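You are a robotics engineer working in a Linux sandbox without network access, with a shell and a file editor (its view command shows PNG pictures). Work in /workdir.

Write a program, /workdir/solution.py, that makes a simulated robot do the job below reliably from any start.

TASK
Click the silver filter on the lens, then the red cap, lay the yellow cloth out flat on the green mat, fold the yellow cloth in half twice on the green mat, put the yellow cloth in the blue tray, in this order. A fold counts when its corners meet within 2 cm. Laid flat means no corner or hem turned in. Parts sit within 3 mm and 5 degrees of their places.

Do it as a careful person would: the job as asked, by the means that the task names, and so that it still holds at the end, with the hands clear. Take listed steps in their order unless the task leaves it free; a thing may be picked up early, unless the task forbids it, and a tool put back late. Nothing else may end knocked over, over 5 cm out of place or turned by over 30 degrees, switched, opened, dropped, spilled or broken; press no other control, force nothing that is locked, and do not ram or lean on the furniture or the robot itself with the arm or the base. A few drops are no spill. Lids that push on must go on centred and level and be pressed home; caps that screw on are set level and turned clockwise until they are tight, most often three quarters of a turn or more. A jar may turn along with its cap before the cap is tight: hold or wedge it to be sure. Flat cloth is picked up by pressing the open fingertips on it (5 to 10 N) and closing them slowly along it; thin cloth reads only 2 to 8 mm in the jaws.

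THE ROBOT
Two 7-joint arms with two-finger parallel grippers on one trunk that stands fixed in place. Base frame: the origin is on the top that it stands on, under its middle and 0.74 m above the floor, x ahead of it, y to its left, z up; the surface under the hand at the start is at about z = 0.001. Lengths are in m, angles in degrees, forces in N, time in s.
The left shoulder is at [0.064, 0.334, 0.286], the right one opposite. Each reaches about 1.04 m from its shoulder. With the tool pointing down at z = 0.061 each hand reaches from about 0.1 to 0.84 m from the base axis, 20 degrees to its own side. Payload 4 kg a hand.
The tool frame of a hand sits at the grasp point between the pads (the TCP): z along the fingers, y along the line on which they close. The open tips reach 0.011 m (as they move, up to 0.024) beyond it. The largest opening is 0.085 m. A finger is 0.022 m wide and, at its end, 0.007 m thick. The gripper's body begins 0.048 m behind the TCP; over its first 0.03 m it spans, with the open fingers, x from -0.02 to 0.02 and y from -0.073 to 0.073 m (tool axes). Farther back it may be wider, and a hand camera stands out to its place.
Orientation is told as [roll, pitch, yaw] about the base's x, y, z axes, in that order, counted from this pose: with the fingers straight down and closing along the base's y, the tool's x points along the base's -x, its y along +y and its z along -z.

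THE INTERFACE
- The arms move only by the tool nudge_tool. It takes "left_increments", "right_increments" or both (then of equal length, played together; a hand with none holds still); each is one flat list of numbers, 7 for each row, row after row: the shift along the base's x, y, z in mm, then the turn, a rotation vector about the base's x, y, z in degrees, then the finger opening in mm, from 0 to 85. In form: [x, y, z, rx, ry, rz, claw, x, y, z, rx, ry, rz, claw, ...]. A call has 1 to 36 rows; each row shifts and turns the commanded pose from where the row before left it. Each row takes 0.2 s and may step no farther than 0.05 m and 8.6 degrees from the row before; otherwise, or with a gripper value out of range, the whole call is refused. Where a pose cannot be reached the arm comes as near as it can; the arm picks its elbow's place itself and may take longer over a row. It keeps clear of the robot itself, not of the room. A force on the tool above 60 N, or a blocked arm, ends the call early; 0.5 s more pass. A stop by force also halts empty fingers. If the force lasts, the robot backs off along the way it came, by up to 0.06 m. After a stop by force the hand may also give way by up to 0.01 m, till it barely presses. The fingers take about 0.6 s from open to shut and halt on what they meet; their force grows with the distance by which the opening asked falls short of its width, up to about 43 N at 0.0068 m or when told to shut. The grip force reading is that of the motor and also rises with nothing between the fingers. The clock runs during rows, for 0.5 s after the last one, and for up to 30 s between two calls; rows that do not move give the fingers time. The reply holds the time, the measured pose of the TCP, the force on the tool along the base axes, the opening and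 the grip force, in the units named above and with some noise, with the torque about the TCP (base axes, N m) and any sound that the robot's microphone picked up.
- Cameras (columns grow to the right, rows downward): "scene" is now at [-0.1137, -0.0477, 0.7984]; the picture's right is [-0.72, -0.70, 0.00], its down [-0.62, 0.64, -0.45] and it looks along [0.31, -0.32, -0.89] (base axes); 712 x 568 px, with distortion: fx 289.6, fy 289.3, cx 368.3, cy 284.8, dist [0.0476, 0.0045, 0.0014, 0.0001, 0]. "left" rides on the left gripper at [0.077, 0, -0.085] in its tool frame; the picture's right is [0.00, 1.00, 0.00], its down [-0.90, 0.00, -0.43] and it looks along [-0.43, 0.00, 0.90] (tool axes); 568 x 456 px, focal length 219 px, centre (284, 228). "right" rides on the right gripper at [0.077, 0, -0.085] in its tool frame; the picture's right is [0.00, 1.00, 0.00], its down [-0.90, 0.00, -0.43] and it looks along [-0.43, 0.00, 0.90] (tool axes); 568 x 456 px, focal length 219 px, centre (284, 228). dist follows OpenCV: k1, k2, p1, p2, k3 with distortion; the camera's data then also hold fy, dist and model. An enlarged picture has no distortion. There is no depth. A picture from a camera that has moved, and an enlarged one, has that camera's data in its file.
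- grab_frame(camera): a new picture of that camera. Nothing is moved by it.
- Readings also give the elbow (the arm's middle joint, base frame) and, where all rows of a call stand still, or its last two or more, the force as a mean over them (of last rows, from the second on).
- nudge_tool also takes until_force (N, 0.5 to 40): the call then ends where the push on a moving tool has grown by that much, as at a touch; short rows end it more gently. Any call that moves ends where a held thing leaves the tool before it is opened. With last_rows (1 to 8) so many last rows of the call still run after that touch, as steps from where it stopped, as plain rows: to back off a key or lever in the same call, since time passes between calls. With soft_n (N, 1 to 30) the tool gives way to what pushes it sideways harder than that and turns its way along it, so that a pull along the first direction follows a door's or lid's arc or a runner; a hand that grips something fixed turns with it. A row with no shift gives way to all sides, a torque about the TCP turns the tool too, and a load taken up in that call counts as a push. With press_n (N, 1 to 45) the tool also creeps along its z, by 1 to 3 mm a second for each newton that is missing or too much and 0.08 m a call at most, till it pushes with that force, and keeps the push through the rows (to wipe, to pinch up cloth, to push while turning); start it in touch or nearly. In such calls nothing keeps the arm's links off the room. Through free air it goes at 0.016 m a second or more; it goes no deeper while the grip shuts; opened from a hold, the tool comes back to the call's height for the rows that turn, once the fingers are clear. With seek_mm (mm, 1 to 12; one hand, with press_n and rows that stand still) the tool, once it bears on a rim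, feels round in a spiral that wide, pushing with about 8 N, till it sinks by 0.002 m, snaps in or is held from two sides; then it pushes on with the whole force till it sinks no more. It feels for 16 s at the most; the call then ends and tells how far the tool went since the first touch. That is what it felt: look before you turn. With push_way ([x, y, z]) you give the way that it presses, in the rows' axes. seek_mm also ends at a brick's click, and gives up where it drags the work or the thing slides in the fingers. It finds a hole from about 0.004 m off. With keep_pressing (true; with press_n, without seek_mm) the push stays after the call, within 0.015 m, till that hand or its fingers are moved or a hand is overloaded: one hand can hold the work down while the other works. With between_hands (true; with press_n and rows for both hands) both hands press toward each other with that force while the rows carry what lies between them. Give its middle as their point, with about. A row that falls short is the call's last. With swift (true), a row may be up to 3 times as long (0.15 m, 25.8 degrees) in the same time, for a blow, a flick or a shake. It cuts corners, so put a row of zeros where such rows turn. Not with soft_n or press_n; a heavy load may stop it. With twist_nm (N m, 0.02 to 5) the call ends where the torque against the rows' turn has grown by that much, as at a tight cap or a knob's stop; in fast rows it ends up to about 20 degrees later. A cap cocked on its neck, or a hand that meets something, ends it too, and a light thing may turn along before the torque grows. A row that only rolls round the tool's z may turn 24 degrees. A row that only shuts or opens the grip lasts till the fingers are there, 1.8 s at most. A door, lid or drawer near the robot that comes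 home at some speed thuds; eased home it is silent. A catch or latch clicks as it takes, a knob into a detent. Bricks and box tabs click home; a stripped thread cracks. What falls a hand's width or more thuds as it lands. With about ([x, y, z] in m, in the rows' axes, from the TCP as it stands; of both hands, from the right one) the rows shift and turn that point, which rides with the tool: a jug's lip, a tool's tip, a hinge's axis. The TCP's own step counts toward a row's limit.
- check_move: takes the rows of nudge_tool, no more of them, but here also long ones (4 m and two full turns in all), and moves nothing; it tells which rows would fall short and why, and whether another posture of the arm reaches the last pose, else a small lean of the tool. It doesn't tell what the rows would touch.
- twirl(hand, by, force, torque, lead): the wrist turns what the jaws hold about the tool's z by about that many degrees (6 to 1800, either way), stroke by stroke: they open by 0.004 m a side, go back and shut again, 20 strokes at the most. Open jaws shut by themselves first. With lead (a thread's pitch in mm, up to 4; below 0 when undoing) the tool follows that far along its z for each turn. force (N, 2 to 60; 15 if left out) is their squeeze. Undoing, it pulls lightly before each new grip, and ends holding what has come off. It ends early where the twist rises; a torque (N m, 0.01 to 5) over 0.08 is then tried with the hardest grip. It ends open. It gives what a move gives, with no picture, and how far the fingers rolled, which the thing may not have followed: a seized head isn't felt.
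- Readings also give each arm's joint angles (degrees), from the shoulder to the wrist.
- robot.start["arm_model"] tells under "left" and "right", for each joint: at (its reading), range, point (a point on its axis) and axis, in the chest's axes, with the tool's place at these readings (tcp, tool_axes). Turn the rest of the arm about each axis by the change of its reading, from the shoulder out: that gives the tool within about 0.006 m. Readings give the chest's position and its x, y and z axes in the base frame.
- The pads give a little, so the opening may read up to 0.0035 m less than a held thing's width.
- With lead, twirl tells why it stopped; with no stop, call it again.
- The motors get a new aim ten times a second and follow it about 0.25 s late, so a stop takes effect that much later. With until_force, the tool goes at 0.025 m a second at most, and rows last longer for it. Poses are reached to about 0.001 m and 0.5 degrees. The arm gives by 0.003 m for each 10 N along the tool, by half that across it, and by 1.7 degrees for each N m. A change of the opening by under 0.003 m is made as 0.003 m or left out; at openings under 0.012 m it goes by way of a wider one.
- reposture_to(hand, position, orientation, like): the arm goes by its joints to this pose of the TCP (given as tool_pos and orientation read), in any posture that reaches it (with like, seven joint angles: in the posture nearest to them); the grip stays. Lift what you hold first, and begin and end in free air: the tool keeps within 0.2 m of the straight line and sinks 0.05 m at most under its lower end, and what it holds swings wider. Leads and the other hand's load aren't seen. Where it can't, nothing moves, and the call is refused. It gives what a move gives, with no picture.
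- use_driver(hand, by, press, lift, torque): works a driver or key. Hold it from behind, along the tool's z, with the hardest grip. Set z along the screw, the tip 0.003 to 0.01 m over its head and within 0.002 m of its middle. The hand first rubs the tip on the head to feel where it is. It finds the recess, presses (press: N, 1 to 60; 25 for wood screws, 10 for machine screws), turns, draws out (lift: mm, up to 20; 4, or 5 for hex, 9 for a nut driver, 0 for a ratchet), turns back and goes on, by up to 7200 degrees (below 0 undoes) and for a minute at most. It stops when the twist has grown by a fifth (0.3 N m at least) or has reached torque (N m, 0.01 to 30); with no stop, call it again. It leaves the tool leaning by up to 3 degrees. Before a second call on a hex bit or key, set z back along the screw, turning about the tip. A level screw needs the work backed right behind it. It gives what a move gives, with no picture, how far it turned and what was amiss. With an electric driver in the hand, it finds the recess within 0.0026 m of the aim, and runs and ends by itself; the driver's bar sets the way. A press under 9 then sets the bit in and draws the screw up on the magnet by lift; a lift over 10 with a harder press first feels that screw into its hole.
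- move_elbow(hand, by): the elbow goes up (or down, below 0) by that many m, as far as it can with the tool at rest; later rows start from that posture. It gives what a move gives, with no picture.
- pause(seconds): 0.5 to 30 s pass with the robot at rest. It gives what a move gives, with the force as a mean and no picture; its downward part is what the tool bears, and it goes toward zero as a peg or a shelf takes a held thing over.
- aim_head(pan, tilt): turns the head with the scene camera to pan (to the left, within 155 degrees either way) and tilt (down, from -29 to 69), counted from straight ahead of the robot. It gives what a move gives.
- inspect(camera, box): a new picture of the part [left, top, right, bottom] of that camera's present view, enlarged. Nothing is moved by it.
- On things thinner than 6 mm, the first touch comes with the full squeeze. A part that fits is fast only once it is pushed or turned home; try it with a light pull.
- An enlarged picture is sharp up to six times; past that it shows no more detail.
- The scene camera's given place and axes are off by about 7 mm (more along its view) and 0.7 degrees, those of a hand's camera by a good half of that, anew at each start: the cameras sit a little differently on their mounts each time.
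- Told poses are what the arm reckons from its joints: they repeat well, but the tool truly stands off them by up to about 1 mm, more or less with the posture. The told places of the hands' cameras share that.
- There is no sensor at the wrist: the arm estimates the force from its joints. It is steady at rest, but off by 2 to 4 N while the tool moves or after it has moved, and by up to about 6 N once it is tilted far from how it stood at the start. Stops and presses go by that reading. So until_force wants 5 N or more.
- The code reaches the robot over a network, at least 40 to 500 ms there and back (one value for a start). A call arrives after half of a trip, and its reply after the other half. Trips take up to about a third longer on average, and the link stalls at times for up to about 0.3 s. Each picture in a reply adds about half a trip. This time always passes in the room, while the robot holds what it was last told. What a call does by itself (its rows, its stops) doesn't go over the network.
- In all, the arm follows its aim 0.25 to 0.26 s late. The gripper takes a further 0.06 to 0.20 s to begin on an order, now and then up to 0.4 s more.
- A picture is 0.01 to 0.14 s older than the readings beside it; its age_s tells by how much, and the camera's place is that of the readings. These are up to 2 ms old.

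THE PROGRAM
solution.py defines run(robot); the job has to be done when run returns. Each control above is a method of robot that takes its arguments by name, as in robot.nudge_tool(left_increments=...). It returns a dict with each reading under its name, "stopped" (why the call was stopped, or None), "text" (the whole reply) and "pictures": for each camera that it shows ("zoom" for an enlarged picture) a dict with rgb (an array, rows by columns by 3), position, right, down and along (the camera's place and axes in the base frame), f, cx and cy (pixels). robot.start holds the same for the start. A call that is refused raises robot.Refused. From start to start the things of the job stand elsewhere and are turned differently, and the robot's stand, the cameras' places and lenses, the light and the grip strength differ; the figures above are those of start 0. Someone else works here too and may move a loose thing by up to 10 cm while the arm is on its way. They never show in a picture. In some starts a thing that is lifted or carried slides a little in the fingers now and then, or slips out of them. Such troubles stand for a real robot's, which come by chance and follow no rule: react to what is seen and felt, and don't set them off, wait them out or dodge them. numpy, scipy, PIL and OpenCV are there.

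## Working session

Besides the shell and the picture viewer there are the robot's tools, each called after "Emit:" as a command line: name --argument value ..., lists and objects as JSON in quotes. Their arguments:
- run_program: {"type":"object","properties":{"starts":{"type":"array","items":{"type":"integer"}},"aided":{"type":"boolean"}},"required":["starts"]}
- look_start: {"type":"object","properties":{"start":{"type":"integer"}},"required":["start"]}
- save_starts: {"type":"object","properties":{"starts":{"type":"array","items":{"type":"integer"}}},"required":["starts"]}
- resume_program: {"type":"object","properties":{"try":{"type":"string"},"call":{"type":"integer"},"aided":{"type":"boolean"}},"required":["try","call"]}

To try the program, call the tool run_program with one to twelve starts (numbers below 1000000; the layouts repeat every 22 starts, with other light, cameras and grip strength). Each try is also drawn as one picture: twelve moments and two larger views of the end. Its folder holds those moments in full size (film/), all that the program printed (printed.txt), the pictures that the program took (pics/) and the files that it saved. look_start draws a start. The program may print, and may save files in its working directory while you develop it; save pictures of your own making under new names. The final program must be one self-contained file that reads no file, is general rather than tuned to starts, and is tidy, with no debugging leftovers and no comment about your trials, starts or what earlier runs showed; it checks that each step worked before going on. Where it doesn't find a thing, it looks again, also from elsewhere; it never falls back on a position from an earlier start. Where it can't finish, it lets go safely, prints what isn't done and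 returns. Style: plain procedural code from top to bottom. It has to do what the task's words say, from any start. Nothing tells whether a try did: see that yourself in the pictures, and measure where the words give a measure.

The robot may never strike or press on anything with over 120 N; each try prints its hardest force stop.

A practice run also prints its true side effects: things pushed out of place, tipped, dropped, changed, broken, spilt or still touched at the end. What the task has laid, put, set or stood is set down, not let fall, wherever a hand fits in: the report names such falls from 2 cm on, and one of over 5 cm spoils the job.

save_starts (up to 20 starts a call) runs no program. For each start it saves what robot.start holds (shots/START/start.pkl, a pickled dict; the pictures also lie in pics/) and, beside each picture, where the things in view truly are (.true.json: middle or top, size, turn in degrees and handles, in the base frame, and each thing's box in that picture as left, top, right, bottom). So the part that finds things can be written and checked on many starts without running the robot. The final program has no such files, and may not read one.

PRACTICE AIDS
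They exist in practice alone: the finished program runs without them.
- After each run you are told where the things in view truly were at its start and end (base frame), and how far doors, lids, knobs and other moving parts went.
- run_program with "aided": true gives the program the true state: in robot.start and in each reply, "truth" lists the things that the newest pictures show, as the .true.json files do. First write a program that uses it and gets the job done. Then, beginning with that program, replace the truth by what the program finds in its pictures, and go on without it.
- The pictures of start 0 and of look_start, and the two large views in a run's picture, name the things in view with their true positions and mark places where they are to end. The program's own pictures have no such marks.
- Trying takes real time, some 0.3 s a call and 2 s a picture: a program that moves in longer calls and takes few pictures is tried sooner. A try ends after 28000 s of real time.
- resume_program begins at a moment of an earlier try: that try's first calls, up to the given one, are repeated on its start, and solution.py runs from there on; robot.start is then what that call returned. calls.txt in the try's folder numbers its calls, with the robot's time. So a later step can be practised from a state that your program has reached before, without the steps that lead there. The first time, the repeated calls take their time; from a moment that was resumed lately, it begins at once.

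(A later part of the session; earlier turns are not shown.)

```bash
cd /workdir; cat src/e_cloth.py
```

```text
# ---------------------------------------------------------------- holding the cloth

LAYER = 0.85      # the cloth's thickness under the fingertips, in mm
NO_WAY = np.zeros(2)


def surroundings():
    """What the hands must not meet while they work on the mat and over the tray."""
    points = bench['clutter']
    points = points[(outside(bench['mat'], points[:, :2]) > 0.02) & (outside(bench['tray'], points[:, :2]) > 0.02)]
    stack = column([*bench['lens'], 0], [*bench['lens'], STACK_TOP['cap']], 0.025)
    behind_tray = bench['tray'][1] + np.sign(bench['tray'][1] - bench['mat'][1]) * (bench['tray'][4] / 2 + 0.03)
    wall = np.mgrid[-0.2:0.6:0.015, 0:1, 0:0.6:0.015].reshape(3, -1).T + [0, behind_tray, 0]
    return cKDTree(np.vstack([robot_surfaces(), points, stack, wall]))


def plan_pinches(spots, later=()):
    """A cost and poses for pinching at each hand's spot: a place, the way that the jaws close, and its slack in degrees.

    `later` lists goals, as for `guide`, whose yaws count from these poses."""
    obstacles = surroundings()
    options = {}
    for hand, (place, inward, slack) in spots.items():
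        found = []
        for off in np.arange(-slack, slack + 1, 10):
            for yaw in (heading(inward) + off + 90, heading(inward) + off - 90):
                poses = [wound(hand, [*place, 0.002, yaw, *(lean * unit(yaw))]) for lean in range(-36, 37, 3)]
                costs = [crowding(hand, [pose, at_height(pose, 0.1)], obstacles) + (length(pose[4:]) / 20) ** 2 for pose in poses]
                best = np.argmin(costs)
                extra = (off / 30) ** 2 + ((poses[best][3] - azimuth(hand, poses[best]) - 180) / 180) ** 8
                for goal in later:
                    wanted = {hand: np.array([*goal[hand][:3], poses[best][3] + goal[hand][3], 0, 0])}
                    there = eased(wanted, wanted, obstacles)[hand]
                    extra += crowding(hand, [there], obstacles) + (length(there - wanted[hand]) / 30) ** 2
                found += [(costs[i] + extra, poses[i]) for i in range(best % 2, len(poses), 2)]
        options[hand] = sorted(found, key=lambda option: option[0])[:20]
    choices = [dict(zip(spots, choice)) for choice in product(*options.values())]
    plans = [{hand: pose for hand, (_, pose) in choice.items()} for choice in choices]
    costs = [sum(cost for cost, _ in choice.values()) + 3 * np.sum(strains(plan, obstacles) ** 2) for choice, plan in zip(choices, plans)]
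    return min(costs), plans[np.argmin(costs)]


def bite(layers):
    """How far inside a hem the inner finger stands, in mm."""
    return 24 + 8 * layers


def hem_spot(outline, place, across, layers=1):
    """The spot for taking all layers of the hem at this place; `across` leads into the cloth."""
    offsets = outline - place
    under_fingers = (np.abs(offsets @ unit(heading(across) + 90)) < 0.012) & (np.abs(offsets @ across) < 0.04)
    return place + (min(offsets[under_fingers] @ across, default=0) + bite(layers) / 1000) * across, across, 0


def jaw_way(pose, inward, width, layers=0):
    """Poses that shut the jaws step by step on the pose, the inner finger standing still on the cloth.

    The hand tilts so that the outer finger scrapes along the mat, under the lowest layer."""
    widths = [*np.linspace(width, 12, int(np.ceil((width - 12) / 7)) + 1), 0]
    tilts = np.degrees(np.arcsin(layers * LAYER / (np.maximum(widths, 12) + 7)))
    return [gripping(pose + [*(-inward * width / 2000), -tip_shortfall(width), 0, *(tilt * inward)], width)
            for width, tilt in zip(widths, tilts)]


def holds_cloth(hand, least=0.001):
    return opening[hand] == 0 and least < readings[hand + '_gripper_width'] < 0.025


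def apart(poses):
    """The poses, drawn away from each other if the hands would be close."""
    if len(poses) < 2:
        return poses
    between = (poses['left'] - poses['right'])[:2]
    extra = max(0.3 - length(between), 0) / 2 * direction(between)
    return {'right': shifted(poses['right'], -extra), 'left': shifted(poses['left'], extra)}


def hover(poses):
    """Brings the hands over their poses, and makes sure that the cloth still lies as it did."""
    for hand in HANDS:
        if hand not in poses or hand == 'left' and len(poses) == 2:
            park(hand)
    high = apart({hand: backed_off(pose, 0.17) for hand, pose in poses.items()})
    for hand, pose in eased(high, high, surroundings()).items():
        rise(hand)
        swing(hand, pose)
    move({hand: [gripping(backed_off(pose, 0.07), 48)] for hand, pose in poses.items()})
    if cloth_has_moved():
        raise Trouble('the cloth has been moved')


def pinch(poses, inwards, width, layers=1):
    """Presses the open fingertips on the cloth and closes them along it; a hand that misses tries again, harder."""
    hover(poses)
    hands = list(poses)
    for attempt in range(3):
        ways = {hand: jaw_way(shifted(poses[hand], z=0.002 + 0.001 * layers), inwards[hand], width, layers) for hand in hands}
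        move({hand: [way[0] + [0, 0, z, 0, 0, 0, 0] for z in (0.03, 0.012, 0.006, 0)] for hand, way in ways.items()})
        move({hand: way[:1] * 3 + way + way[-1:] for hand, way in ways.items()},
             press_n=8 + layers + 2 * attempt, push_way=[0, 0, -1])
        hands = [hand for hand in hands if not holds_cloth(hand, 0.0018)]
        if not hands:
            return
        let_go({hand: inwards[hand] for hand in hands}, width, 0.02, press_n=4, push_way=[0, 0, -1])
    raise Trouble('the fingers did not catch the cloth')


def let_go(inwards, width=46, lift=0.08, **options):
    ways = {hand: jaw_way(where(hand), inward, width)[::-1] for hand, inward in inwards.items()}
    move({hand: way[:1] * 3 + way + way[-1:] for hand, way in ways.items()}, **options)
    guide([{hand: shifted(where(hand), z=lift)[:4] for hand in inwards}], 0.04)


def guide(goals, step=0.016, **options):
    """Takes the hands through the goals: for each hand its fingertips' place, its yaw and, if given, its opening."""
    obstacles = surroundings()
    poses = {hand: where(hand) for hand in goals[0]}
    last, ways = dict(poses), {hand: [] for hand in poses}
    for goal in goals:
        ends = {hand: np.array([*goal[hand][:4], 0, 0], float) for hand in goal}
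        count = int(max(length((ends[hand] - last[hand])[:3]) for hand in goal) / 0.06) + 1
        for part in np.arange(1, count + 1) / count:
            wanted = {hand: (last[hand] + part * (ends[hand] - last[hand])) * [1, 1, 1, 1, 0, 0] for hand in goal}
            poses = eased(wanted, poses, obstacles)
            for hand in ways:
                ways[hand].append(np.append(poses[hand], goal[hand][4:]))
        last = ends
    return move(ways, step, **options)


def carry(goals, step=0.016, **options):
    if not (guide(goals, step, **options) or options) or not all(holds_cloth(hand) for hand in goals[0]):
        raise Trouble('the cloth has slipped from the fingers')


def abreast(middle, z, half, yaws, *width):
    """A goal for both hands, the left one `half` from the middle and the right one opposite."""
    return {hand: [*(middle + sign * half), z, yaws[hand], *width] for hand, sign in zip(HANDS, (-1, 1))}


def held_line():
    """The middle between the hands, the way from there to the left one, and their yaws."""
    right, left = (where(hand) for hand in HANDS)
    return (right[:2] + left[:2]) / 2, (left[:2] - right[:2]) / 2, {'right': right[3], 'left': left[3]}


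def clear_hands():
    """Both hands rise, and the left one draws back toward its side."""
    poses = {hand: at_height(where(hand), max(where(hand)[2], 0.18)) for hand in HANDS}
    aside = {'right': poses['right'], 'left': shifted(poses['left'], (0, np.clip(0.1 - poses['left'][1], 0, 0.15)))}
    guide([{hand: pose[:4] for hand, pose in goal.items()} for goal in (poses, aside)], 0.04)


def put_cloth_down():
    """After a mishap: the hands set down what they still hold, from high up on a slant, so that it does not heap."""
    holding = [hand for hand in HANDS if holds_cloth(hand)]
    if holding and where(holding[0])[2] > 0.09:
        middle, half, yaws = held_line()
        across = unit(heading(half) + 90)
        to_centre = np.array([bench['far'] - SIDE / 2, bench['lane']]) - middle
        guide([abreast(middle + (across @ to_centre + np.copysign(0.12, across @ to_centre)) * across, 0.04, half, yaws)])
    if holding:
        move({hand: [at_height(where(hand), 0.015)] for hand in holding}, 0.02, until_force=10)
    move({hand: [gripping(where(hand), max(opening[hand], 40))] for hand in HANDS})
    clear_hands()


# ---------------------------------------------------------------- laying the cloth flat

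RELEASE = 8
NEAREST = 0.074      # how near to the camera mast the cloth can hang


def choose_workplace():
    """Where the cloth is to lie: its far hem, and its middle along y, straight ahead of what stands on the mat."""
    mat = bench['mat']
    lane = min((0.0, FOOT['right'][1], FOOT['left'][1]), key=lambda y: abs(y - mat[1]))
    edge = mat[0] + mat[3] / 2
    room = (mat[4] - SIDE) / 2 - 0.03
    away = np.sign(mat[1] - bench['lens'][1])
    lane = away * max(away * lane, away * bench['lens'][1] + SIDE / 2 + 0.08)
    bench.update(lane=np.clip(lane, mat[1] - room, mat[1] + room), far=np.clip(NEAREST + SIDE, edge - 0.02, edge - 0.005))


def tip_pairs(outline, spent):
    """Pairs of tips for the right and the left hand, those first that look most like the ends of one hem.

    With each comes whether it is the clean far hem of a cloth that lies well open. Pairs near `spent` places rank lower."""
    pairs = []
    for right, left in permutations(tips_of(outline), 2):
        across = left[0] - right[0]
        turn, span = wrapped(90 - heading(across)), length(across)
        if span > 0.16 and abs(turn) < 100:
            far = area_of(outline) > 0.55 and abs(turn) < 45 and unit(-turn) @ (right[0] - outline.mean(axis=0)) > 0.06
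            ready = far and 0.315 < span < 0.365 and all(
                tip[3] and abs(wrapped(heading(tip[1]) + turn - way)) < 22 for tip, way in ((right, 135), (left, 225)))
            cost = (((span - 0.34) / (0.03 if span > 0.34 else 0.05)) ** 2 + (turn / 70) ** 2 - 4 * far - 3 * ready
                    + sum((max(tip[2] - 90, 0) / 17) ** 2 - 3 * tip[3] for tip in (right, left))
                    + 4 * sum(np.linalg.norm(places - [right[0], left[0]], axis=1).max() < 0.09 for places in spent))
            pairs.append((cost, {'right': right, 'left': left}, ready))
    return [pair[1:] for pair in sorted(pairs, key=lambda pair: pair[0])]


def grip_at(hand, outline, tip, toward):
    """How the hand takes the cloth at a tip: a clean corner by the hem that leads `toward` the other hand, else from above.

    Gives the spot, the way that the cloth runs on from there, and how much of the hem the grip gives up."""
    place, inward, _, clean = tip
    along, across = sorted((unit(heading(inward) + bend) for bend in (45, -45)), key=lambda hem: -hem @ toward)
    grips = [(hem_spot(outline, place + 0.028 * along, across), along, 0.028)] if clean else []
    grips += [((place + depth * inward, inward, 40), toward, 0.7 * depth) for depth in (0.045, 0.07, 0.095)]
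    return next((grip for grip in grips if plan_pinches({hand: grip[0]})[0] < 4), grips[-1])


def hem_ways(spots):
    """The way into the cloth for each hand that takes a hem; a spot with slack is pinched from above."""
    return {hand: NO_WAY if slack else inward for hand, (_, inward, slack) in spots.items()}


def lay_along(track, outline, tips):
    """Takes the cloth at two tips, stretches it and carries it through the track's x and z; tells whether they were in reach."""
    across = direction(tips['left'][0] - tips['right'][0])
    spots, turns, taut = {}, {}, SIDE
    for hand, sign in zip(HANDS, (1, -1)):
        spots[hand], along, inset = grip_at(hand, outline, tips[hand], sign * across)
        turns[hand] = wrapped(90 - heading(sign * along))
        taut -= inset

    def goals(width, yaws):
        return [abreast(np.array([x, bench['lane']]), z, np.array([0, width / 2]), yaws) for x, z in track]

    cost, poses = plan_pinches(spots, goals(taut, turns)[1::len(track) - 2])
    if cost > 20:
        return False
    pinch(poses, hem_ways(spots), 44)
    middle, half, yaws = held_line()
    carry([abreast(middle, 0.08, half, yaws)])
    if length(half) < taut / 2:
        carry([abreast(middle, 0.08, direction(half) * taut / 2, yaws)], 0.003, until_force=7)
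    carry(goals(2 * length(held_line()[1]) - 0.004, {hand: yaws[hand] + turns[hand] for hand in HANDS}))
    return True


def combing(x):
    """The start of a track on which the cloth comes to hang free at x, and the mat combs its free hem out to the far side."""
    return [(0.3, 0.2), (x, 0.34), (x, 0.29), (x - 0.09, 0.247), (x - 0.233, 0.17)]


def open_further(outline, spent, laid_out):
    """Lifts the cloth by two tips till it hangs free and lays it down again; tells whether it was laid out for good.

    A cloth that is ready for it, and was not just laid out, is laid away from the robot. Else it is laid toward the robot,
    on a way that is shallow at first, so that the mat combs the two free corners out to the far side."""
    far, near = bench['far'], max(bench['far'] - SIDE, NEAREST)
    away = [(0.3, 0.3), (near, 0.36), (near, 0.335), (far - 0.045, 0.04), (far - 0.025, 0.012), (far - 0.025, 0.005)]
    toward = combing(far + 0.015) + [(max(far - 0.315, 0.125), 0.015)]
    for tips, ready in tip_pairs(outline, spent[-4:])[:6]:
        if not spent and not ready:      # In a heap, a corner's hems lie on other layers.
            tips = {hand: (*tip[:3], False) for hand, tip in tips.items()}
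        spent.append(np.array([tips[hand][0] for hand in HANDS]))
        if ready and not laid_out and lay_along(away, outline, tips):
            spent[:] = [np.zeros((2, 2))]
            let_go(dict.fromkeys(HANDS, unit(180)))
            return True
        if lay_along(toward, outline, tips):
            spent[-1] = np.array([where(hand)[:2] for hand in HANDS])
            let_go(dict.fromkeys(HANDS, NO_WAY), 48, press_n=4, push_way=[0, 0, -1])
            return False
        spent.pop()
    return untwist(outline)


def untwist(outline):
    """One hand lifts the cloth by a tip till it hangs free, and draws it across the mat."""
    away = np.sign(bench['mat'][1] - bench['lens'][1])
    hand = min(HANDS, key=lambda hand: abs(bench['mat'][1] + 0.15 * away - FOOT[hand][1]))
    for tip in sorted(tips_of(outline), key=lambda tip: tip[2] - 40 * tip[3]):
        spots = {hand: grip_at(hand, outline, tip, tip[1])[0]}
        cost, poses = plan_pinches(spots)
        if cost < 10:
            pinch(poses, hem_ways(spots), 44)
            start = where(hand)
            track = [(0, 0.48), (-0.17, 0.48), (-0.17, 0.43), (-0.04, 0.35), (0.14, 0.21), (0.22, 0.015)]
            goals = [at_height(start, 0.1)[:4]]
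            for aside, z in track:
                pose = placed(at_height(start, z), (bench['far'] - 0.17, bench['mat'][1] + away * aside))
                goals.append([*pose[:3], azimuth(hand, pose) + np.clip(start[3] - azimuth(hand, start), 60, 300)])
            carry([{hand: goal} for goal in goals], 0.02)
            let_go({hand: NO_WAY}, 48, press_n=4, push_way=[0, 0, -1])
            return False
    raise Trouble("the cloth's corners are out of reach")


# ---------------------------------------------------------------- folding

def iron(corner, way, along):
    """Flattens the curled hem at a corner: one finger pins the cloth, the other strokes outward as the jaws open."""
    plans = [plan_pinches({hand: (corner - 0.02 * way, way, 0)}) for hand in HANDS]
    (hand, pose), = min(plans, key=lambda plan: plan[0])[1].items()
    pose = at_height(pose, MAT_Z + 4 * LAYER / 1000)
    park(other(hand))
    rise(hand, 0.1)
    swing(hand, backed_off(pose, 0.1))
    for inset in (0.042, 0.012):
        stroke = jaw_way(shifted(placed(pose, corner + inset * along - 0.065 * way), z=0.003), -way, 85, -8)[-2::-1]
        move({hand: [stroke[0] + [0, 0, z, 0, 0, 0, 0] for z in (0.04, 0.012, 0.004)]}, 0.03)
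        move({hand: stroke[:1] * 3 + stroke + stroke[-1:]}, press_n=7, push_way=[0, 0, -1])
        pat = placed(pose, corner + inset * along - 0.016 * way)
        move({hand: [shifted(where(hand), z=0.03)] + [gripping(shifted(pat, z=z), 6) for z in (0.035, 0.035, 0.035, 0.012, 0, 0, 0.035)]}, 0.012)


def fold_once(outline):
    """Lifts the cloth by its far hem, lays the free half down with its hem at the far side, and the held half back over it."""
    x, lane = bench['far'] - 0.005, bench['lane']
    right, left = quadrangle(outline)[1:3]
    tips = {hand: (corner, unit(heading(left - right) + bend), 90, True) for hand, corner, bend in zip(HANDS, (right, left), (45, 135))}
    track = combing(x) + [(x - 0.225, 0.135)]
    if not lay_along(track, outline, tips):
        raise Trouble("the cloth's corners are out of reach")
    _, half, yaws = held_line()
    for tries_left in reversed(range(3)):
        ends = {hand: see_corner(hand, np.array([x - 0.01, lane + sign * SIDE / 2]), np.array([1, sign]), 0.07)
                for hand, sign in zip(HANDS, (-1, 1))}
        hem = ends['left'][0] - ends['right'][0]
        if all(whole for _, whole in ends.values()) and length(hem) > SIDE - 0.008 and abs(hem[0]) < 0.04 or not tries_left:
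            break
        carry([abreast(np.array([along, lane]), z, half, yaws) for along, z in [(x - 0.1, 0.3)] + track[1:]])

    # The lower layer is left to peep out where the next fold is taken up, or the fingers would miss it.
    way = unit(heading(hem) - 90)
    landing = ends['right'][0] + hem / 2 - 0.024 * way + [0, 0.003 * np.sign(bench['tray'][1] - lane)]
    half, yaws = direction(hem) * length(half), {hand: yaw + heading(hem) - heading(half) for hand, yaw in yaws.items()}

    def stroke(steps):
        return [abreast(landing + ahead / 1000 * way, z / 1000, half, yaws, *width) for ahead, z, *width in steps]

    carry(stroke([(-75, 100), (-15, 30), (0, 16), (0, RELEASE)]))
    let_go(dict.fromkeys(HANDS, -way), lift=0.025)
    half += 0.01 * direction(half)
    guide(stroke([(12, 35, 6)] * 3 + [(12, 16, 6), (12, 3, 6), (12, 3, 6), (12, 40, 6)]), 0.006)
    clear_hands()


def fold_again(outline):
    """Takes both layers at the end away from the tray, and turns that end over onto the other."""
    corners = quadrangle(outline)
    order = (3, 2, 0, 1) if bench['tray'][1] < bench['lane'] else (1, 0, 2, 3)
    held, ends = (dict(zip(HANDS, corners[list(pair)])) for pair in (order[:2], order[2:]))
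    way = direction(sum(ends.values()) - sum(held.values()))
    along = {hand: direction(held[other(hand)] - held[hand]) for hand in HANDS}
    insets = {hand: 0.025 if held[hand][0] > corners[:, 0].mean() else 0.045 for hand in HANDS}
    spots = {hand: hem_spot(outline, held[hand] + insets[hand] * along[hand], way, 2) for hand in HANDS}
    cost, poses = plan_pinches(spots, [{hand: [*(spots[hand][0] + 0.15 * way), 0.012, 0] for hand in HANDS}])
    if cost > 40:
        raise Trouble("the cloth's corners are out of reach")
    pinch(poses, hem_ways(spots), bite(2) + 8, 2)

    def targets(expected, within):
        return {hand: see_corner(hand, expected[hand], way - along[hand], within)[0] for hand in HANDS}

    def between(ends):
        return sum(ends[hand] + insets[hand] * along[hand] for hand in HANDS) / 2

    # Lifted straight up, the cloth draws its other end along, into easy reach.
    middle, half, yaws = held_line()
    carry([abreast(middle - 0.025 * way, 0.24, half, yaws)], 0.02)
    ends = targets({hand: held[hand] + 0.18 * way for hand in HANDS}, 0.06)
    carry([abreast(between(ends) - 0.175 * way, 0.13, half, yaws)], 0.02)
    ends = targets(ends, 0.04)
    half = direction(ends['left'] - ends['right']) * length(half)
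    carry([abreast(between(ends) - back * way, z, half, yaws) for back, z in ((0.135, 0.113), (0.07, 0.052))])
    ends = targets(ends, 0.025)
    half = direction(ends['left'] - ends['right']) * length(half)
    way = direction(way - (way @ direction(half)) * direction(half))
    landing = between(ends) - 0.029 * way

    def stroke(steps):
        return [abreast(landing + ahead / 1000 * way, MAT_Z + 0.004 + z / 1000, half, yaws, *width) for ahead, z, *width in steps]

    carry(stroke([(0, 7)]))
    # The rear finger tips the standing hem over.
    guide(stroke([(4, 7, 12), (14, 14, 24), (26, 28, 30), (30, 50, 30)]), 0.009)
    clear_hands()
    for hand, sign in zip(HANDS, (1, -1)):
        iron(ends[hand], way, sign * direction(half))


# ---------------------------------------------------------------- into the tray

def drag_track(start, pointing, tray, hand):
    """Goals that draw the folded cloth by a corner along a diagonal of the tray; the hand turns as the cloth does."""
    toward = np.sign(tray[1] - start[1])
    sideways = -1 if tray[0] + 0.18 < bench['far'] else 1
    diagonal = unit(heading([sideways, toward]) + tray[2])
    end = tray[:2] + 0.098 * diagonal
    entry = end - (0.32 if sideways < 0 else 0.22) * diagonal
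    corners = [start, (start + entry) / 2 * [0, 1] + [max(start[0], entry[0]), 0], entry, end]
    goals, turn, tail = [], 0.0, start - 0.155 * pointing
    for place in np.vstack([np.linspace(a, b, int(length(b - a) / 0.04) + 2)[1:] for a, b in zip(corners, corners[1:])]):
        turn += wrapped(heading(place - tail) - heading(pointing))
        pointing = direction(place - tail)
        tail = place - 0.155 * pointing
        goals.append({hand: [*place, min(0.055, 0.02 + length(place - start) / 5, 0.012 + length(place - end) * 0.6), turn]})
    return goals


def lies_in_tray():
    tray, pic = see_tray()
    outline = cloth_outline([pic], tray[:2], TRAY_RIM_Z)
    return outline is not None and outside(tray, outline).max() < 0.002


def into_tray(outline):
    """Squeezes the tip where the four corners meet and draws the cloth over the rim, so that its layers stay on each other."""
    tray = see_tray()[0]
    hand = 'right' if tray[1] < bench['lane'] else 'left'
    corners = quadrangle(outline)
    tip, *beside = corners[[0, 1, 3]] if hand == 'right' else corners[[3, 2, 0]]
    inward = direction(sum(direction(corner - tip) for corner in beside))
    place = tip + 0.024 * inward
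    goals = drag_track(place, -inward, tray, hand)
    cost, poses = plan_pinches({hand: (place, unit(heading(inward) + 90), 0)}, goals[2::4] + goals[-1:])
    if cost > 40:
        raise Trouble('the cloth or the tray is out of reach')
    pinch(poses, {hand: NO_WAY}, 85)
    yaw = where(hand)[3]
    carry([{hand: [*goal[hand][:3], yaw + goal[hand][3]]} for goal in goals], 0.02)
    # The fingers let go, and pat the tip's ridge flat.
    x, y, _, yaw = where(hand)[:4]
    steps = [(3, 0), (3, 12), (3, 30), (50, 30), (50, 6), (50, 6), (50, 6), (5, 6), (60, 6)]
    guide([{hand: [x, y, TRAY_FLOOR_Z + z / 1000, yaw, width]} for z, width in steps], 0.009)
```

```bash
cd /workdir; cat src/d_cloth_vision.py src/f_main.py
```

```text
# ---------------------------------------------------------------- seeing the cloth and the tray

SIDE = 0.35
CELL = 0.001
TRAY_FLOOR_Z, TRAY_RIM_Z = 0.004, 0.028


def top_view(pics, middle, half, z):
    """A map of the level z, each cell from the picture that looks down on it most steeply."""
    points = grid(middle, half, CELL, z)
    slants = [np.where(in_view(pic, points), np.linalg.norm(points[..., :2] - pic['position'][:2], axis=2), np.inf)
              for pic in pics]
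    views = np.array([sample(pic, points) for pic in pics])
    view = np.take_along_axis(views, np.argmin(slants, axis=0)[None, ..., None], axis=0)[0]
    return points, view * np.isfinite(np.min(slants, axis=0))[..., None]


def cloth_outline(pics, middle, z=0.004):
    """Points along the edge of the cloth, a millimetre apart and anticlockwise, or None."""
    points, view = top_view(pics, middle, 0.55, z)
    on_wood = np.minimum(*(outside(bench[name], points[..., :2]) for name in ('mat', 'tray'))) > 0
    glare = on_wood & (view[..., 2] > 0.62 * view[..., 1])
    mask = cv2.morphologyEx(cleaned(is_yellow(view) & ~glare, 3), cv2.MORPH_CLOSE, np.ones((5, 5), np.uint8))
    contours = cv2.findContours(mask, cv2.RETR_EXTERNAL, cv2.CHAIN_APPROX_NONE)[0]
    contour = max(contours, key=cv2.contourArea, default=None)
    if contour is None or cv2.contourArea(contour) * CELL ** 2 < 0.004:
        return None
    edge = points[contour[::-1, 0, 1], contour[::-1, 0, 0], :2]
    run = np.concatenate([[0], np.cumsum(np.linalg.norm(np.diff(edge, axis=0), axis=1))])
    return np.column_stack([np.interp(np.arange(0, run[-1], 0.001), run, values) for values in edge.T])


def area_of(outline):
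    """As a share of the whole cloth."""
    return cv2.contourArea(np.float32(outline)) / SIDE ** 2


def bends(outline, reach):
    """At each point of the outline: the heading into the cloth and the angle, between points `reach` mm to each side."""
    ahead, behind = (np.degrees(np.arctan2(*(np.roll(outline, shift, axis=0) - outline).T[::-1])) for shift in (-reach, reach))
    angles = (behind - ahead) % 360
    return ahead + angles / 2, angles


def is_smooth(corner, way):
    """Whether the last look at the cloth shows no fold or wrinkle just inside this corner; `way` is its heading."""
    a, b = np.mgrid[0.012:0.066:CELL, 0.012:0.066:CELL][..., None]
    points = np.dstack([corner + a * unit(way - 45) + b * unit(way + 45), np.full_like(a, 0.004)])
    pic = min(bench['views'], key=lambda pic: length(pic['position'][:2] - corner) - in_view(pic, points).all())
    shade = np.log(cv2.GaussianBlur(sum(channels(sample(pic, points))[:2]), (0, 0), 2))
    return np.percentile(np.hypot(*np.gradient(shade)), 93) < 0.01


def tips_of(outline):
    """The outline's pointed places, each with the way into the cloth, its angle and whether it is a clean corner.

    A square tip may also be a fold's end, unless it is smooth or lies at the far side of a cloth that is well open."""
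    (ways, angles), (wide_ways, wide_angles) = bends(outline, 30), bends(outline, 75)
    sharpest = np.min([np.roll(angles, shift) for shift in range(-20, 21)], axis=0)
    square = (np.abs(angles - 92) < 22) & (np.abs(wide_angles - 92) < 20) & (np.abs(wrapped(ways - wide_ways)) < 12)
    far = (area_of(outline) > 0.7) & (outline[:, 0] > outline[:, 0].mean() + 0.06)
    return [(outline[i], unit(wide_ways[i] if square[i] else ways[i]), angles[i],
             square[i] and (far[i] or is_smooth(outline[i], wide_ways[i])))
            for i in np.nonzero((angles == sharpest) & (angles < 140))[0]]


def corner_of(outline, outward):
    return outline[np.argmax(outline @ outward)]


def quadrangle(outline):
    """The four corners of a cloth that lies square: near right, far right, far left, near left."""
    turn = rectangle_around(outline)[2]
    return np.array([corner_of(outline, unit(turn + angle)) for angle in (225, 315, 45, 135)])


def look_down(x, y):
    """A picture of the bench round this place, taken from the side of the robot's middle."""
    side = 1 if y < 0.15 else -1
    y += 0.12 * side
    hand = 'left' if y > 0 else 'right'
    park(other(hand))
    return overhead(hand, (x, y), 180 - 90 * side)


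def see_cloth():
    lane = bench['lane']
    bench['scene'] = picture('scene')
    pics = bench['views'] = [look_down(0.3, lane + y) for y in (0.05, -0.18)]
    outline = cloth_outline(pics, (0.3, lane))
    if outline is None or outline[:, 1].max() > lane + 0.22:
        pics.append(look_down(0.3, lane + 0.26))
    if outline is None or outline[:, 1].min() < lane - 0.3:
        pics.append(look_down(0.3, lane - 0.4))
    outline = cloth_outline(pics, (0.3, lane)) if len(pics) > 2 else outline
    if outline is None:
        raise Trouble('the cloth is not in view')
    return outline


def cloth_has_moved():
    """Whether, since the last look at the cloth, it has both left some of the mat and covered some."""
    before, now = bench['scene']['rgb'], picture('scene')['rgb']
    return min(cleaned(is_yellow(a) & is_green(b) & ~is_yellow(b), 3).sum() for a, b in ((before, now), (now, before))) > 45


def see_corner(hand, near, outward, within):
    """The cloth's corner that points this way, as the hand's camera sees it from where it is, and whether it is whole."""
    outline = cloth_outline([picture(hand, [*near, 0], 1.5)], near)
    if outline is not None:
        gaps = np.linalg.norm(outline - near, axis=1)
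        if gaps.min() < within:
            corner = corner_of(outline[gaps < within + 0.02], outward)
            if length(corner - near) < within:
                return corner, is_whole(outline, corner, heading(outward) - 45)
    raise Trouble('the cloth is not where it should be')


def is_whole(outline, corner, turn):
    """Whether this corner is pointed, with nothing missing along its two hems; `turn` is the heading of either."""
    gaps = np.linalg.norm(outline - corner, axis=1)
    nearby = outline[gaps < 0.05] - corner
    missing = sum(min((nearby @ unit(turn + angle + side)).max() for side in (0, 180)) for angle in (0, 90))
    return missing < 0.024 and bends(outline, 14)[1][gaps < 0.012].min() < 127


def lies_flat(outline, least):
    corners = quadrangle(outline)
    sides = np.linalg.norm(corners - np.roll(corners, 1, axis=0), axis=1)
    return (area_of(outline) > least and sides.min() > SIDE - 0.026 and outside(bench['mat'], outline).max() < 0.006
            and all(is_whole(outline, corner, rectangle_around(outline)[2]) for corner in corners))


def lies_folded(outline, times):
    """Whether the outline is that of the cloth in two or four even layers."""
    corners = quadrangle(outline)
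    sides = np.linalg.norm(corners - np.roll(corners, -1, axis=0), axis=1)
    wanted = np.tile([SIDE / 2, SIDE / times], 2)
    return np.abs(sides - wanted).max() < 0.018 and abs(area_of(outline) * 2 ** times - 1.02) < 0.1


def tray_in(pics, near, within):
    """The rectangle of the tray's rim, or None."""
    points = grid(near, within, 0.002, TRAY_RIM_Z)
    blue = largest_part(cleaned(np.any([is_blue(sample(pic, points)) for pic in pics], axis=0), 3))
    tray = rectangle_around(points[blue > 0][:, :2]) if blue.sum() > 1500 else None
    return tray if tray is not None and 0.2 < tray[3:].min() and tray[3:].max() < 0.32 else None


def find_tray():
    """Where the tray stands, roughly; it is sought beside the mat too."""
    mat = bench['mat']
    tray = tray_in(bench['pics'], mat[:2], 0.75)
    for side in (-1, 1):
        if tray is None:
            tray = tray_in([look_down(0.28, mat[1] + side * 0.4)], mat[:2], 0.75)
    if tray is None:
        raise Trouble('the blue tray is not in view')
    return tray


def see_tray():
    """The tray, from right above it, and that picture."""
    for _ in range(3):
        near = bench['tray'][:2]
        pic = look_down(max(near[0], 0.24), near[1])
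        tray = tray_in([pic], near, 0.3)
        bench['tray'] = find_tray() if tray is None else tray
        if tray is not None and length(tray[:2] - near) < 0.04:
            return tray, pic
    raise Trouble('the blue tray is not in view')


# ---------------------------------------------------------------- the job

def fit_part(name):
    shunned = []
    for tries_left in reversed(range(7)):
        try:
            return click_on(name, shunned)
        except (Trouble, robot.Refused):
            if not tries_left:
                raise
            for hand in HANDS:
                rise(hand)
            survey()


def put_cloth_away(left_to_do):
    """Looks at the cloth and does what comes next, till it lies folded in the tray."""
    bench['tray'] = find_tray()
    choose_workplace()
    folds, laid_out = 0, False       # what the cloth should have had done to it by now
    spent, tangled = [], 0
    for round_ in range(24):
        try:
            outline = see_cloth()
            if folds == 2 and lies_folded(outline, 2):
                left_to_do[:] = STEPS[4:]
                into_tray(outline)
                if lies_in_tray():
                    return
            elif folds and lies_folded(outline, 1):
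                folds = 2
                fold_again(outline)
            elif lies_flat(outline, 0.975 - 0.004 * round_):
                left_to_do[:], folds, laid_out = STEPS[3:], 1, False
                fold_once(outline)
            else:
                left_to_do[:], folds = STEPS[2:], 0
                tangled = tangled + 1 if area_of(outline) < 0.4 else 0
                laid_out = untwist(outline) if tangled % 4 == 2 else open_further(outline, spent, laid_out)
        except (Trouble, robot.Refused):
            laid_out = False
            put_cloth_down()
    raise Trouble('too many tries with the cloth')


STEPS = ['click the filter on the lens', 'click the cap on', 'lay the cloth flat', 'fold the cloth twice',
         'put the cloth in the tray']


def run(the_robot):
    global robot
    robot = the_robot
    note(robot.start)
    opening.update(dict.fromkeys(HANDS, 85))
    left_to_do = list(STEPS)
    try:
        survey()
        for name in ('filter', 'cap'):
            fit_part(name)
            left_to_do.pop(0)
        put_cloth_away(left_to_do)
    except (Trouble, robot.Refused) as trouble:
        print(f'Stopped, as {trouble}. Not done: {"; ".join(left_to_do)}.')
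    for hand in HANDS:
        rise(hand)
```

```bash
cd /workdir; cat src/c_parts.py
```

```text
# ---------------------------------------------------------------- finding the lens, the filter and the cap

SIZE = {'lens': (0.023, 0.066), 'filter': (0.025, 0.022), 'cap': (0.025, 0.014)}      # radius, height
RIMS = {      # radius, depth under the top, and the arc that shows well, counted from the side away from the camera
    'lens': [(0.0212, 0, -90, 90)],
    'filter': [(0.0185, 0, -180, 180), (0.0213, 0, -70, 70)],
    'cap': [(0.025, 0, -104, 104), (0.025, 0.014, 112, 248)]}


def likeness(name, pic, places, top):
    """From 0 to 1: how well this picture shows the part at each of the places, with its top at this height."""
    radius, height = SIZE[name]
    around = np.array([unit(angle) for angle in range(0, 360, 30)])
    far = (places - pic['position'][:2]) @ around.T > 0

    def ring(size, z):
        points = np.dstack([places[:, None] + size * around, np.broadcast_to(z, far.shape)])
        return sample(pic, points)
    outline = np.where(far, top, 0.0)
    outer, inner = ring(radius + 0.009, outline), ring(radius - 0.008, np.where(far, top, top - height))
    light = np.median(outer.sum(axis=2), axis=1)[:, None]
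    if name == 'cap':
        score = is_red(inner).mean(axis=1) * (1 - is_red(outer).mean(axis=1))
    elif name == 'lens':
        glass = ring(0.011, top).astype(float)
        tint = np.minimum(0.5 + (glass[..., 2] > 1.1 * glass[..., 0]).mean(axis=1), 1)
        score = (inner.sum(axis=2) < 0.5 * light).mean(axis=1) * tint * is_bare(outer).mean(axis=1)
    else:
        glass, rim = ring(0.011, top).astype(float), ring(radius - 0.003, top).astype(float)
        silver = (rim[..., 2] > 0.62 * rim[..., 0]) & (rim.sum(axis=2) > 0.85 * light) & ~is_green(rim)
        score = (glass.sum(axis=2) < 0.7 * light).mean(axis=1) * silver.mean(axis=1) * is_bare(outer).mean(axis=1)
    return score * in_view(pic, np.column_stack([places, np.full(len(places), top)]))


def find_part(name, pics, near=(0.2, -0.1), within=0.6, top=None):
    """The place where the pictures show the part, or None."""
    top = SIZE[name][1] if top is None else top
    points = grid(near, within, 0.0025, top)
    blobs = 0
    for pic in pics:
        view = sample(pic, points)
        odd = np.float32(is_red(view) if name == 'cap' else ~is_bare(view) | (view.sum(axis=2) < 260))
        blobs += (cv2.blur(odd, (11, 11)) > 0.6) & (cv2.blur(odd, (41, 41)) < 0.65) & in_view(pic, points)
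    places = points[blobs >= min(2, len(pics))][:32000, :2]
    if len(places) == 0:
        return None
    score = np.sort([likeness(name, pic, places, top) for pic in pics], axis=0)[-3:].mean(axis=0)
    best = (score > 0.9 * score.max()) & (np.linalg.norm(places - places[np.argmax(score)], axis=1) < 0.015)
    return places[best].mean(axis=0) if score.max() > 0.55 else None


def rim_centre(name, pic, near):
    """The exact middle of a part's top, near this point, or None; the rim's size tells how far away it is."""
    cell, half = 0.00025, 0.04
    view = cv2.GaussianBlur(np.sqrt(sample(pic, grid(near, half, cell, near[2])).astype(np.float32)), (0, 0), 1.6)
    slopes = np.gradient(view, axis=(1, 0))
    camera = camera_pose(pic)[0]
    away = near - camera
    rim = np.array([[*unit(heading(away) + angle), radius, depth]
                    for radius, depth, first, last in RIMS[name] for angle in np.arange(first + 2, last, 4)])
    outward = rim[:, :2]
    marks = (away[:2] + rim[:, 2:3] * outward) * away[2] / (away[2] - rim[:, 3:]) - away[:2]

    best = np.array([0.0, 0.0, 1.0])      # shift along x and y, and scale
    for steps, step in (((16, 16, 4), (6e-4, 6e-4, 0.02)), ((4, 4, 5), (2e-4, 2e-4, 0.005)), ((3, 3, 4), (6e-5, 6e-5, 0.0012))):
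        tries = best + np.mgrid[[slice(-n, n + 1) for n in steps]].reshape(3, -1).T * step
        cells = np.float32((tries[:, None, :2] + tries[:, None, 2:] * marks + half) / cell)
        across = sum(cv2.remap(slope, cells, None, cv2.INTER_CUBIC) * part[:, None] for slope, part in zip(slopes, outward.T))
        edges = np.linalg.norm(across, axis=2)
        pick = np.argmax(np.sqrt(edges).mean(axis=1))
        best = tries[pick]
    if np.mean(edges[pick] > 0.15) < 0.75:
        return None
    return camera + (near + [best[0], best[1], 0] - camera) / best[2]


# ---------------------------------------------------------------- keeping clear

HAND_BALLS = np.array([      # x, y, z from the fingertips in the tool's axes, and radius
    [0, 0.04, -0.018, 0.012], [0, -0.04, -0.018, 0.012], [0, 0.046, -0.048, 0.014], [0, -0.046, -0.048, 0.014],
    [0, 0.052, -0.09, 0.02], [0, -0.052, -0.09, 0.02], [0, 0, -0.105, 0.036], [0, 0, -0.15, 0.042],
    [0, 0, -0.2, 0.046], [0, 0, -0.26, 0.046], [0, 0, -0.33, 0.048],
    [0.078, 0, -0.125, 0.028], [0.045, 0, -0.2, 0.045], [-0.034, 0, -0.128, 0.028]])


def column(bottom, top, radius):
    around = radius * np.array([[*unit(angle), 0] for angle in range(0, 360, 15)])
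    return np.vstack([middle + around for middle in np.linspace(bottom, top, int(length(np.subtract(top, bottom)) / 0.01) + 1)])


def robot_surfaces():
    """Points on the camera mast and on the arms' feet."""
    plate = np.mgrid[-0.11:0.075:20j, -0.026:0.026:6j, 0.087:0.107:3j].reshape(3, -1).T
    feet = [column([*foot, 0], [*foot, 0.33], 0.048) for foot in FOOT.values()]
    return np.vstack([column([0, 0, 0], [0, 0, 0.045], 0.052), column([0, 0, 0.05], [0, 0, 0.08], 0.04), plate,
                      column([0, 0, 0.11], [-0.1, 0, 0.75], 0.022), *feet])


def clutter(pics):
    """Points that may be filled by things on the bench: no picture sees the bare bench through them."""
    ground = grid((0.25, 0), 1.0, 0.01, 0)
    filled, found = ground[..., 0] > 0.02, []
    for z in np.arange(0.015, 0.14, 0.02):
        points = ground + z * UP
        filled &= ~np.any([is_bare(sample(pic, points)) & in_view(pic, points) for pic in pics], axis=0)
        found.append(points[filled])
    return np.vstack(found)


def strains(poses, obstacles):
    """For the hands' poses: numbers that grow as joints near their limits, and arms near obstacles or each other."""
    balls, found = [], []
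    for hand, pose in poses.items():
        shoulder, elbow, wrist, excess = arm_points(hand, pose)
        outer = np.vstack([np.column_stack([pose[:3] + HAND_BALLS[:, :3] @ tool_axes(pose).T, HAND_BALLS[:, 3]]),
                           np.linspace([*wrist, 0.046], [*elbow, 0.05], 6)])
        gaps = obstacles.query(outer[:, :3], distance_upper_bound=0.1)[0] - outer[:, 3]
        found += [excess, np.maximum(1 - gaps / 0.03, 0) ** 1.5]
        balls.append(np.vstack([outer, np.linspace([*elbow, 0.05], [*shoulder, 0.05], 7)[1:]]))
    if len(balls) == 2:
        a, b = balls
        gaps = np.linalg.norm(a[:, None, :3] - b[:, :3], axis=2) - a[:, 3:] - b[:, 3]
        found.append(np.maximum(1 - gaps.min(axis=1) / 0.045, 0) ** 1.5)
    return np.concatenate(found)


def crowding(hand, poses, obstacles):
    return sum(np.sum(strains({hand: pose}, obstacles) ** 2) for pose in poses)


def eased(wanted, before, obstacles):
    """The wanted poses, leant and turned no more than the joints and the room ask, and close to the poses before."""
    def with_change(change):
        return {hand: wanted[hand] + [0, 0, 0, *part] for hand, part in zip(wanted, change.reshape(-1, 3))}

    start = np.concatenate([[0, *(before[hand] - wanted[hand])[4:]] for hand in wanted])

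    def errors(step):
        return np.concatenate([(start + step) / 25, step / 40, strains(with_change(start + step), obstacles)])
    return with_change(start + least_squares(errors, 0 * start, x_scale=10, xtol=1e-3, ftol=1e-3, max_nfev=30).x)


# ---------------------------------------------------------------- looking round

bench = {}      # the last look round: its pictures, the mat and the clutter; later also the lens
PARKED = {'right': np.array([0.36, -0.45, 0.3, 180, 0, 0]), 'left': np.array([0.33, 0.28, 0.33, 90, 0, 0])}


def set_opening(hand, width):
    move({hand: [gripping(where(hand), width)]})


def rise(hand, z=0.18):
    """Straight up, if the hand is lower than z."""
    pose = where(hand)
    if pose[2] < z - 0.005:
        move({hand: [at_height(pose, z)]})


def park(hand):
    rise(hand)
    if length(where(hand)[:3] - PARKED[hand][:3]) > 0.02:
        swing(hand, PARKED[hand])


def overhead(hand, place, yaw, z=0.3):
    """A picture of the open hand's camera, looking almost straight down on this place."""
    rise(hand)
    if opening[hand] < 85:
        set_opening(hand, 85)
    swing(hand, wound(hand, [*place, z, yaw, *(-20 * unit(yaw))]))
    return picture(hand)


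def survey():
    """Looks over the whole bench with all three cameras."""
    park('left')
    pics = [overhead('right', (0.3, y), yaw) for y, yaw in ((-0.1, 90), (-0.42, 90), (-0.42, 270), (-0.12, 270))]
    park('right')
    pics.append(picture('scene'))
    pics += [overhead('left', (0.3, y), yaw, 0.27) for y, yaw in ((-0.18, 90), (-0.18, 180), (-0.03, 250))]
    park('left')
    mat = rough_mat(pics)
    if mat is None:
        raise Trouble('the green mat is not in view')
    bench.update(mat=calibrate(pics, mat), clutter=clutter(pics), pics=pics)


# ---------------------------------------------------------------- clicking the parts on

STACK_TOP = {'lens': 0.066, 'filter': 0.078, 'cap': 0.082}      # height of the lens with the parts on it
BELOW = {'filter': 'lens', 'cap': 'filter'}
JAWS = 68


def backed_off(pose, back, aside=0.0):
    """The pose drawn back along the fingers and, by `aside`, away from the camera's side."""
    axes = tool_axes(pose)
    return pose - [*(back * axes[:, 2] + aside * axes[:, 0]), 0, 0, 0]


def placed(pose, place):
    return np.array([*place[:2], *pose[2:]])


def plan_carry(part, lens, shunned):
    """The hand, and its poses at the part and on the lens, that keep best clear; both lean alike, so the part stays level.

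    `part` and `lens` are the fingertips' places; `shunned` lists yaws at which the hand did not get down to the part."""
    cap = find_part('cap', bench['pics'])
    points = np.vstack([bench['clutter'], column([*lens[:2], 0], lens + 0.01 * UP, 0.025)]
                       + ([] if cap is None else [column([*cap, 0], [*cap, SIZE['cap'][1]], 0.025)]))

    def obstacles(place):
        return cKDTree(np.vstack([robot_surfaces(), points[np.linalg.norm(points[:, :2] - place[:2], axis=1) > 0.04]]))

    def options(hand, place, lean, aside, tree):
        tip = place + 0.011 * abs(np.sin(np.radians(lean))) * UP
        poses = [wound(hand, [*tip, yaw, *(lean * unit(yaw))]) for yaw in range(0, 360, 15)]
        costs = [crowding(hand, [pose, backed_off(pose, 0.08, aside), at_height(pose, 0.18)], tree) for pose in poses]
        return [(cost, pose) for cost, pose in zip(costs, poses) if cost < 4]

    at_part, at_lens = obstacles(part), obstacles(lens)
    plans = []
    for hand in HANDS:
        for lean in range(-20, 21, 4):
            puts = options(hand, lens, lean, 0.03, at_lens)
            for pick_cost, pick in options(hand, part, lean, 0.0, at_part):
                pick_cost += 3 * sum(abs(unit(pick[3]) @ unit(yaw)) > 0.85 for yaw in shunned)
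                for put_cost, put in puts:
                    twist = abs(put[3] - azimuth(hand, put) - pick[3] + azimuth(hand, pick))
                    cost = pick_cost + put_cost + (lean / 20) ** 2 + (twist / 150) ** 2 + 0.15 * (hand == 'left')
                    plans.append((cost, hand, pick, put))
    plans = sorted(plans, key=lambda plan: plan[0])[:60]
    on_the_way = [cost + crowding(hand, np.linspace(at_height(pick, 0.14), at_height(put, 0.14), 6)[1:-1], at_lens)
                  for cost, hand, pick, put in plans]
    if min(on_the_way, default=np.inf) > 8:
        raise Trouble('the part is out of reach')
    return plans[np.argmin(on_the_way)][1:]


def press_down(hand, force, rows):
    """Presses straight down for a while; tells whether something snapped in."""
    play({hand: [[0, 0, 0, 0, 0, 0, opening[hand]]] * rows}, press_n=force, push_way=[0, 0, -1])
    return 'snap' in readings['text']


def look_at(name, hand, near):
    return rim_centre(name, picture(hand, near, 3), np.array(near))


def holds_part(hand):
    return 0.042 < readings[hand + '_gripper_width'] < 0.056


def lower_gently(hand, pose):
    move({hand: [shifted(pose, z=0.03)]})
    move({hand: [pose]}, step=0.005, until_force=10)


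def locate_parts(name):
    """The middles of the tops of this part and of the one that it goes on, from the last look round."""
    below, pics = BELOW[name], bench['pics']
    lens = bench['lens'] if 'lens' in bench else find_part(below, pics, top=STACK_TOP[below])
    part = find_part(name, pics)
    if part is not None and lens is not None:
        return np.append(part, SIZE[name][1] + MAT_Z * (outside(bench['mat'], part) < 0)), np.append(lens, STACK_TOP[below])
    part = find_part(name, pics, top=STACK_TOP[name] + 0.003)
    if part is None:
        raise Trouble(f'the {name} or the lens is not in view')
    return np.append(part, STACK_TOP[name] + 0.003), np.append(part, STACK_TOP[below])


def click_on(name, shunned):
    height = SIZE[name][1] - 0.001
    part, lens = locate_parts(name)
    bench.pop('lens', None)
    hand, pick, put = plan_carry(part - height * UP, np.append(lens[:2], STACK_TOP[name] - height), shunned)
    park(other(hand))
    rise(hand)
    swing(hand, at_height(pick, 0.18))

    move({hand: [gripping(backed_off(pick, 0.08), JAWS)]})
    part = look_at(name, hand, part)
    if part is None:
        raise Trouble(f'the {name} is no longer where it was')
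    pick = placed(pick, part)
    lower_gently(hand, pick)
    set_opening(hand, 0)
    grip_to_top = part[2] - where(hand)[2]
    if not holds_part(hand):
        if where(hand)[2] > pick[2] + 0.006:
            shunned.append(pick[3])
        set_opening(hand, JAWS)
        raise Trouble(f'the fingers missed the {name}')

    over = backed_off(put, 0.08, 0.03)
    move({hand: [at_height(pick, 0.14), at_height(over, 0.14), over]}, step=0.025)
    held = look_at(name, hand, where(hand)[:3] + grip_to_top * UP) if holds_part(hand) else None
    lens = look_at(BELOW[name], hand, lens)
    if held is None or lens is None:
        if holds_part(hand):
            move({hand: [at_height(over, 0.14), at_height(pick, 0.14)]}, step=0.025)
            lower_gently(hand, shifted(pick, z=-0.001))
        set_opening(hand, JAWS)
        raise Trouble(f'the {name} has slipped or the lens has moved')
    put = shifted(where(hand), (lens - held)[:2], lens[2] - held[2] + SIZE[name][1])
    move({hand: [shifted(put, z=0.025), shifted(put, z=0.004)]}, step=0.015)
    snapped = press_down(hand, 24, 10)
    set_opening(hand, JAWS)

    put = placed(at_height(put, STACK_TOP[name]), lens)
    for presses in range(5):
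        move({hand: [backed_off(put, 0.07)]})
        top = look_at(name, hand, put[:3])
        if top is None or length((top - lens)[:2]) > 0.0035:
            raise Trouble(f'the {name} is not centred on the lens')
        if snapped:
            bench['lens'] = top[:2]
            return
        if presses == 4:
            raise Trouble(f'the {name} has not clicked home')
        low_corner = 0.008 * np.clip(put[4:] @ unit(put[3]) / 3, -1, 1) * unit(put[3])
        move({hand: [gripping(shifted(placed(put, top), low_corner, z), 36) for z in (0.04, 0.012)]})
        snapped = press_down(hand, 32, 12) or abs(where(hand)[2] - STACK_TOP[name]) < 0.003
        move({hand: [gripping(shifted(put, z=0.02), 36), gripping(shifted(put, z=0.03), JAWS)]})
```

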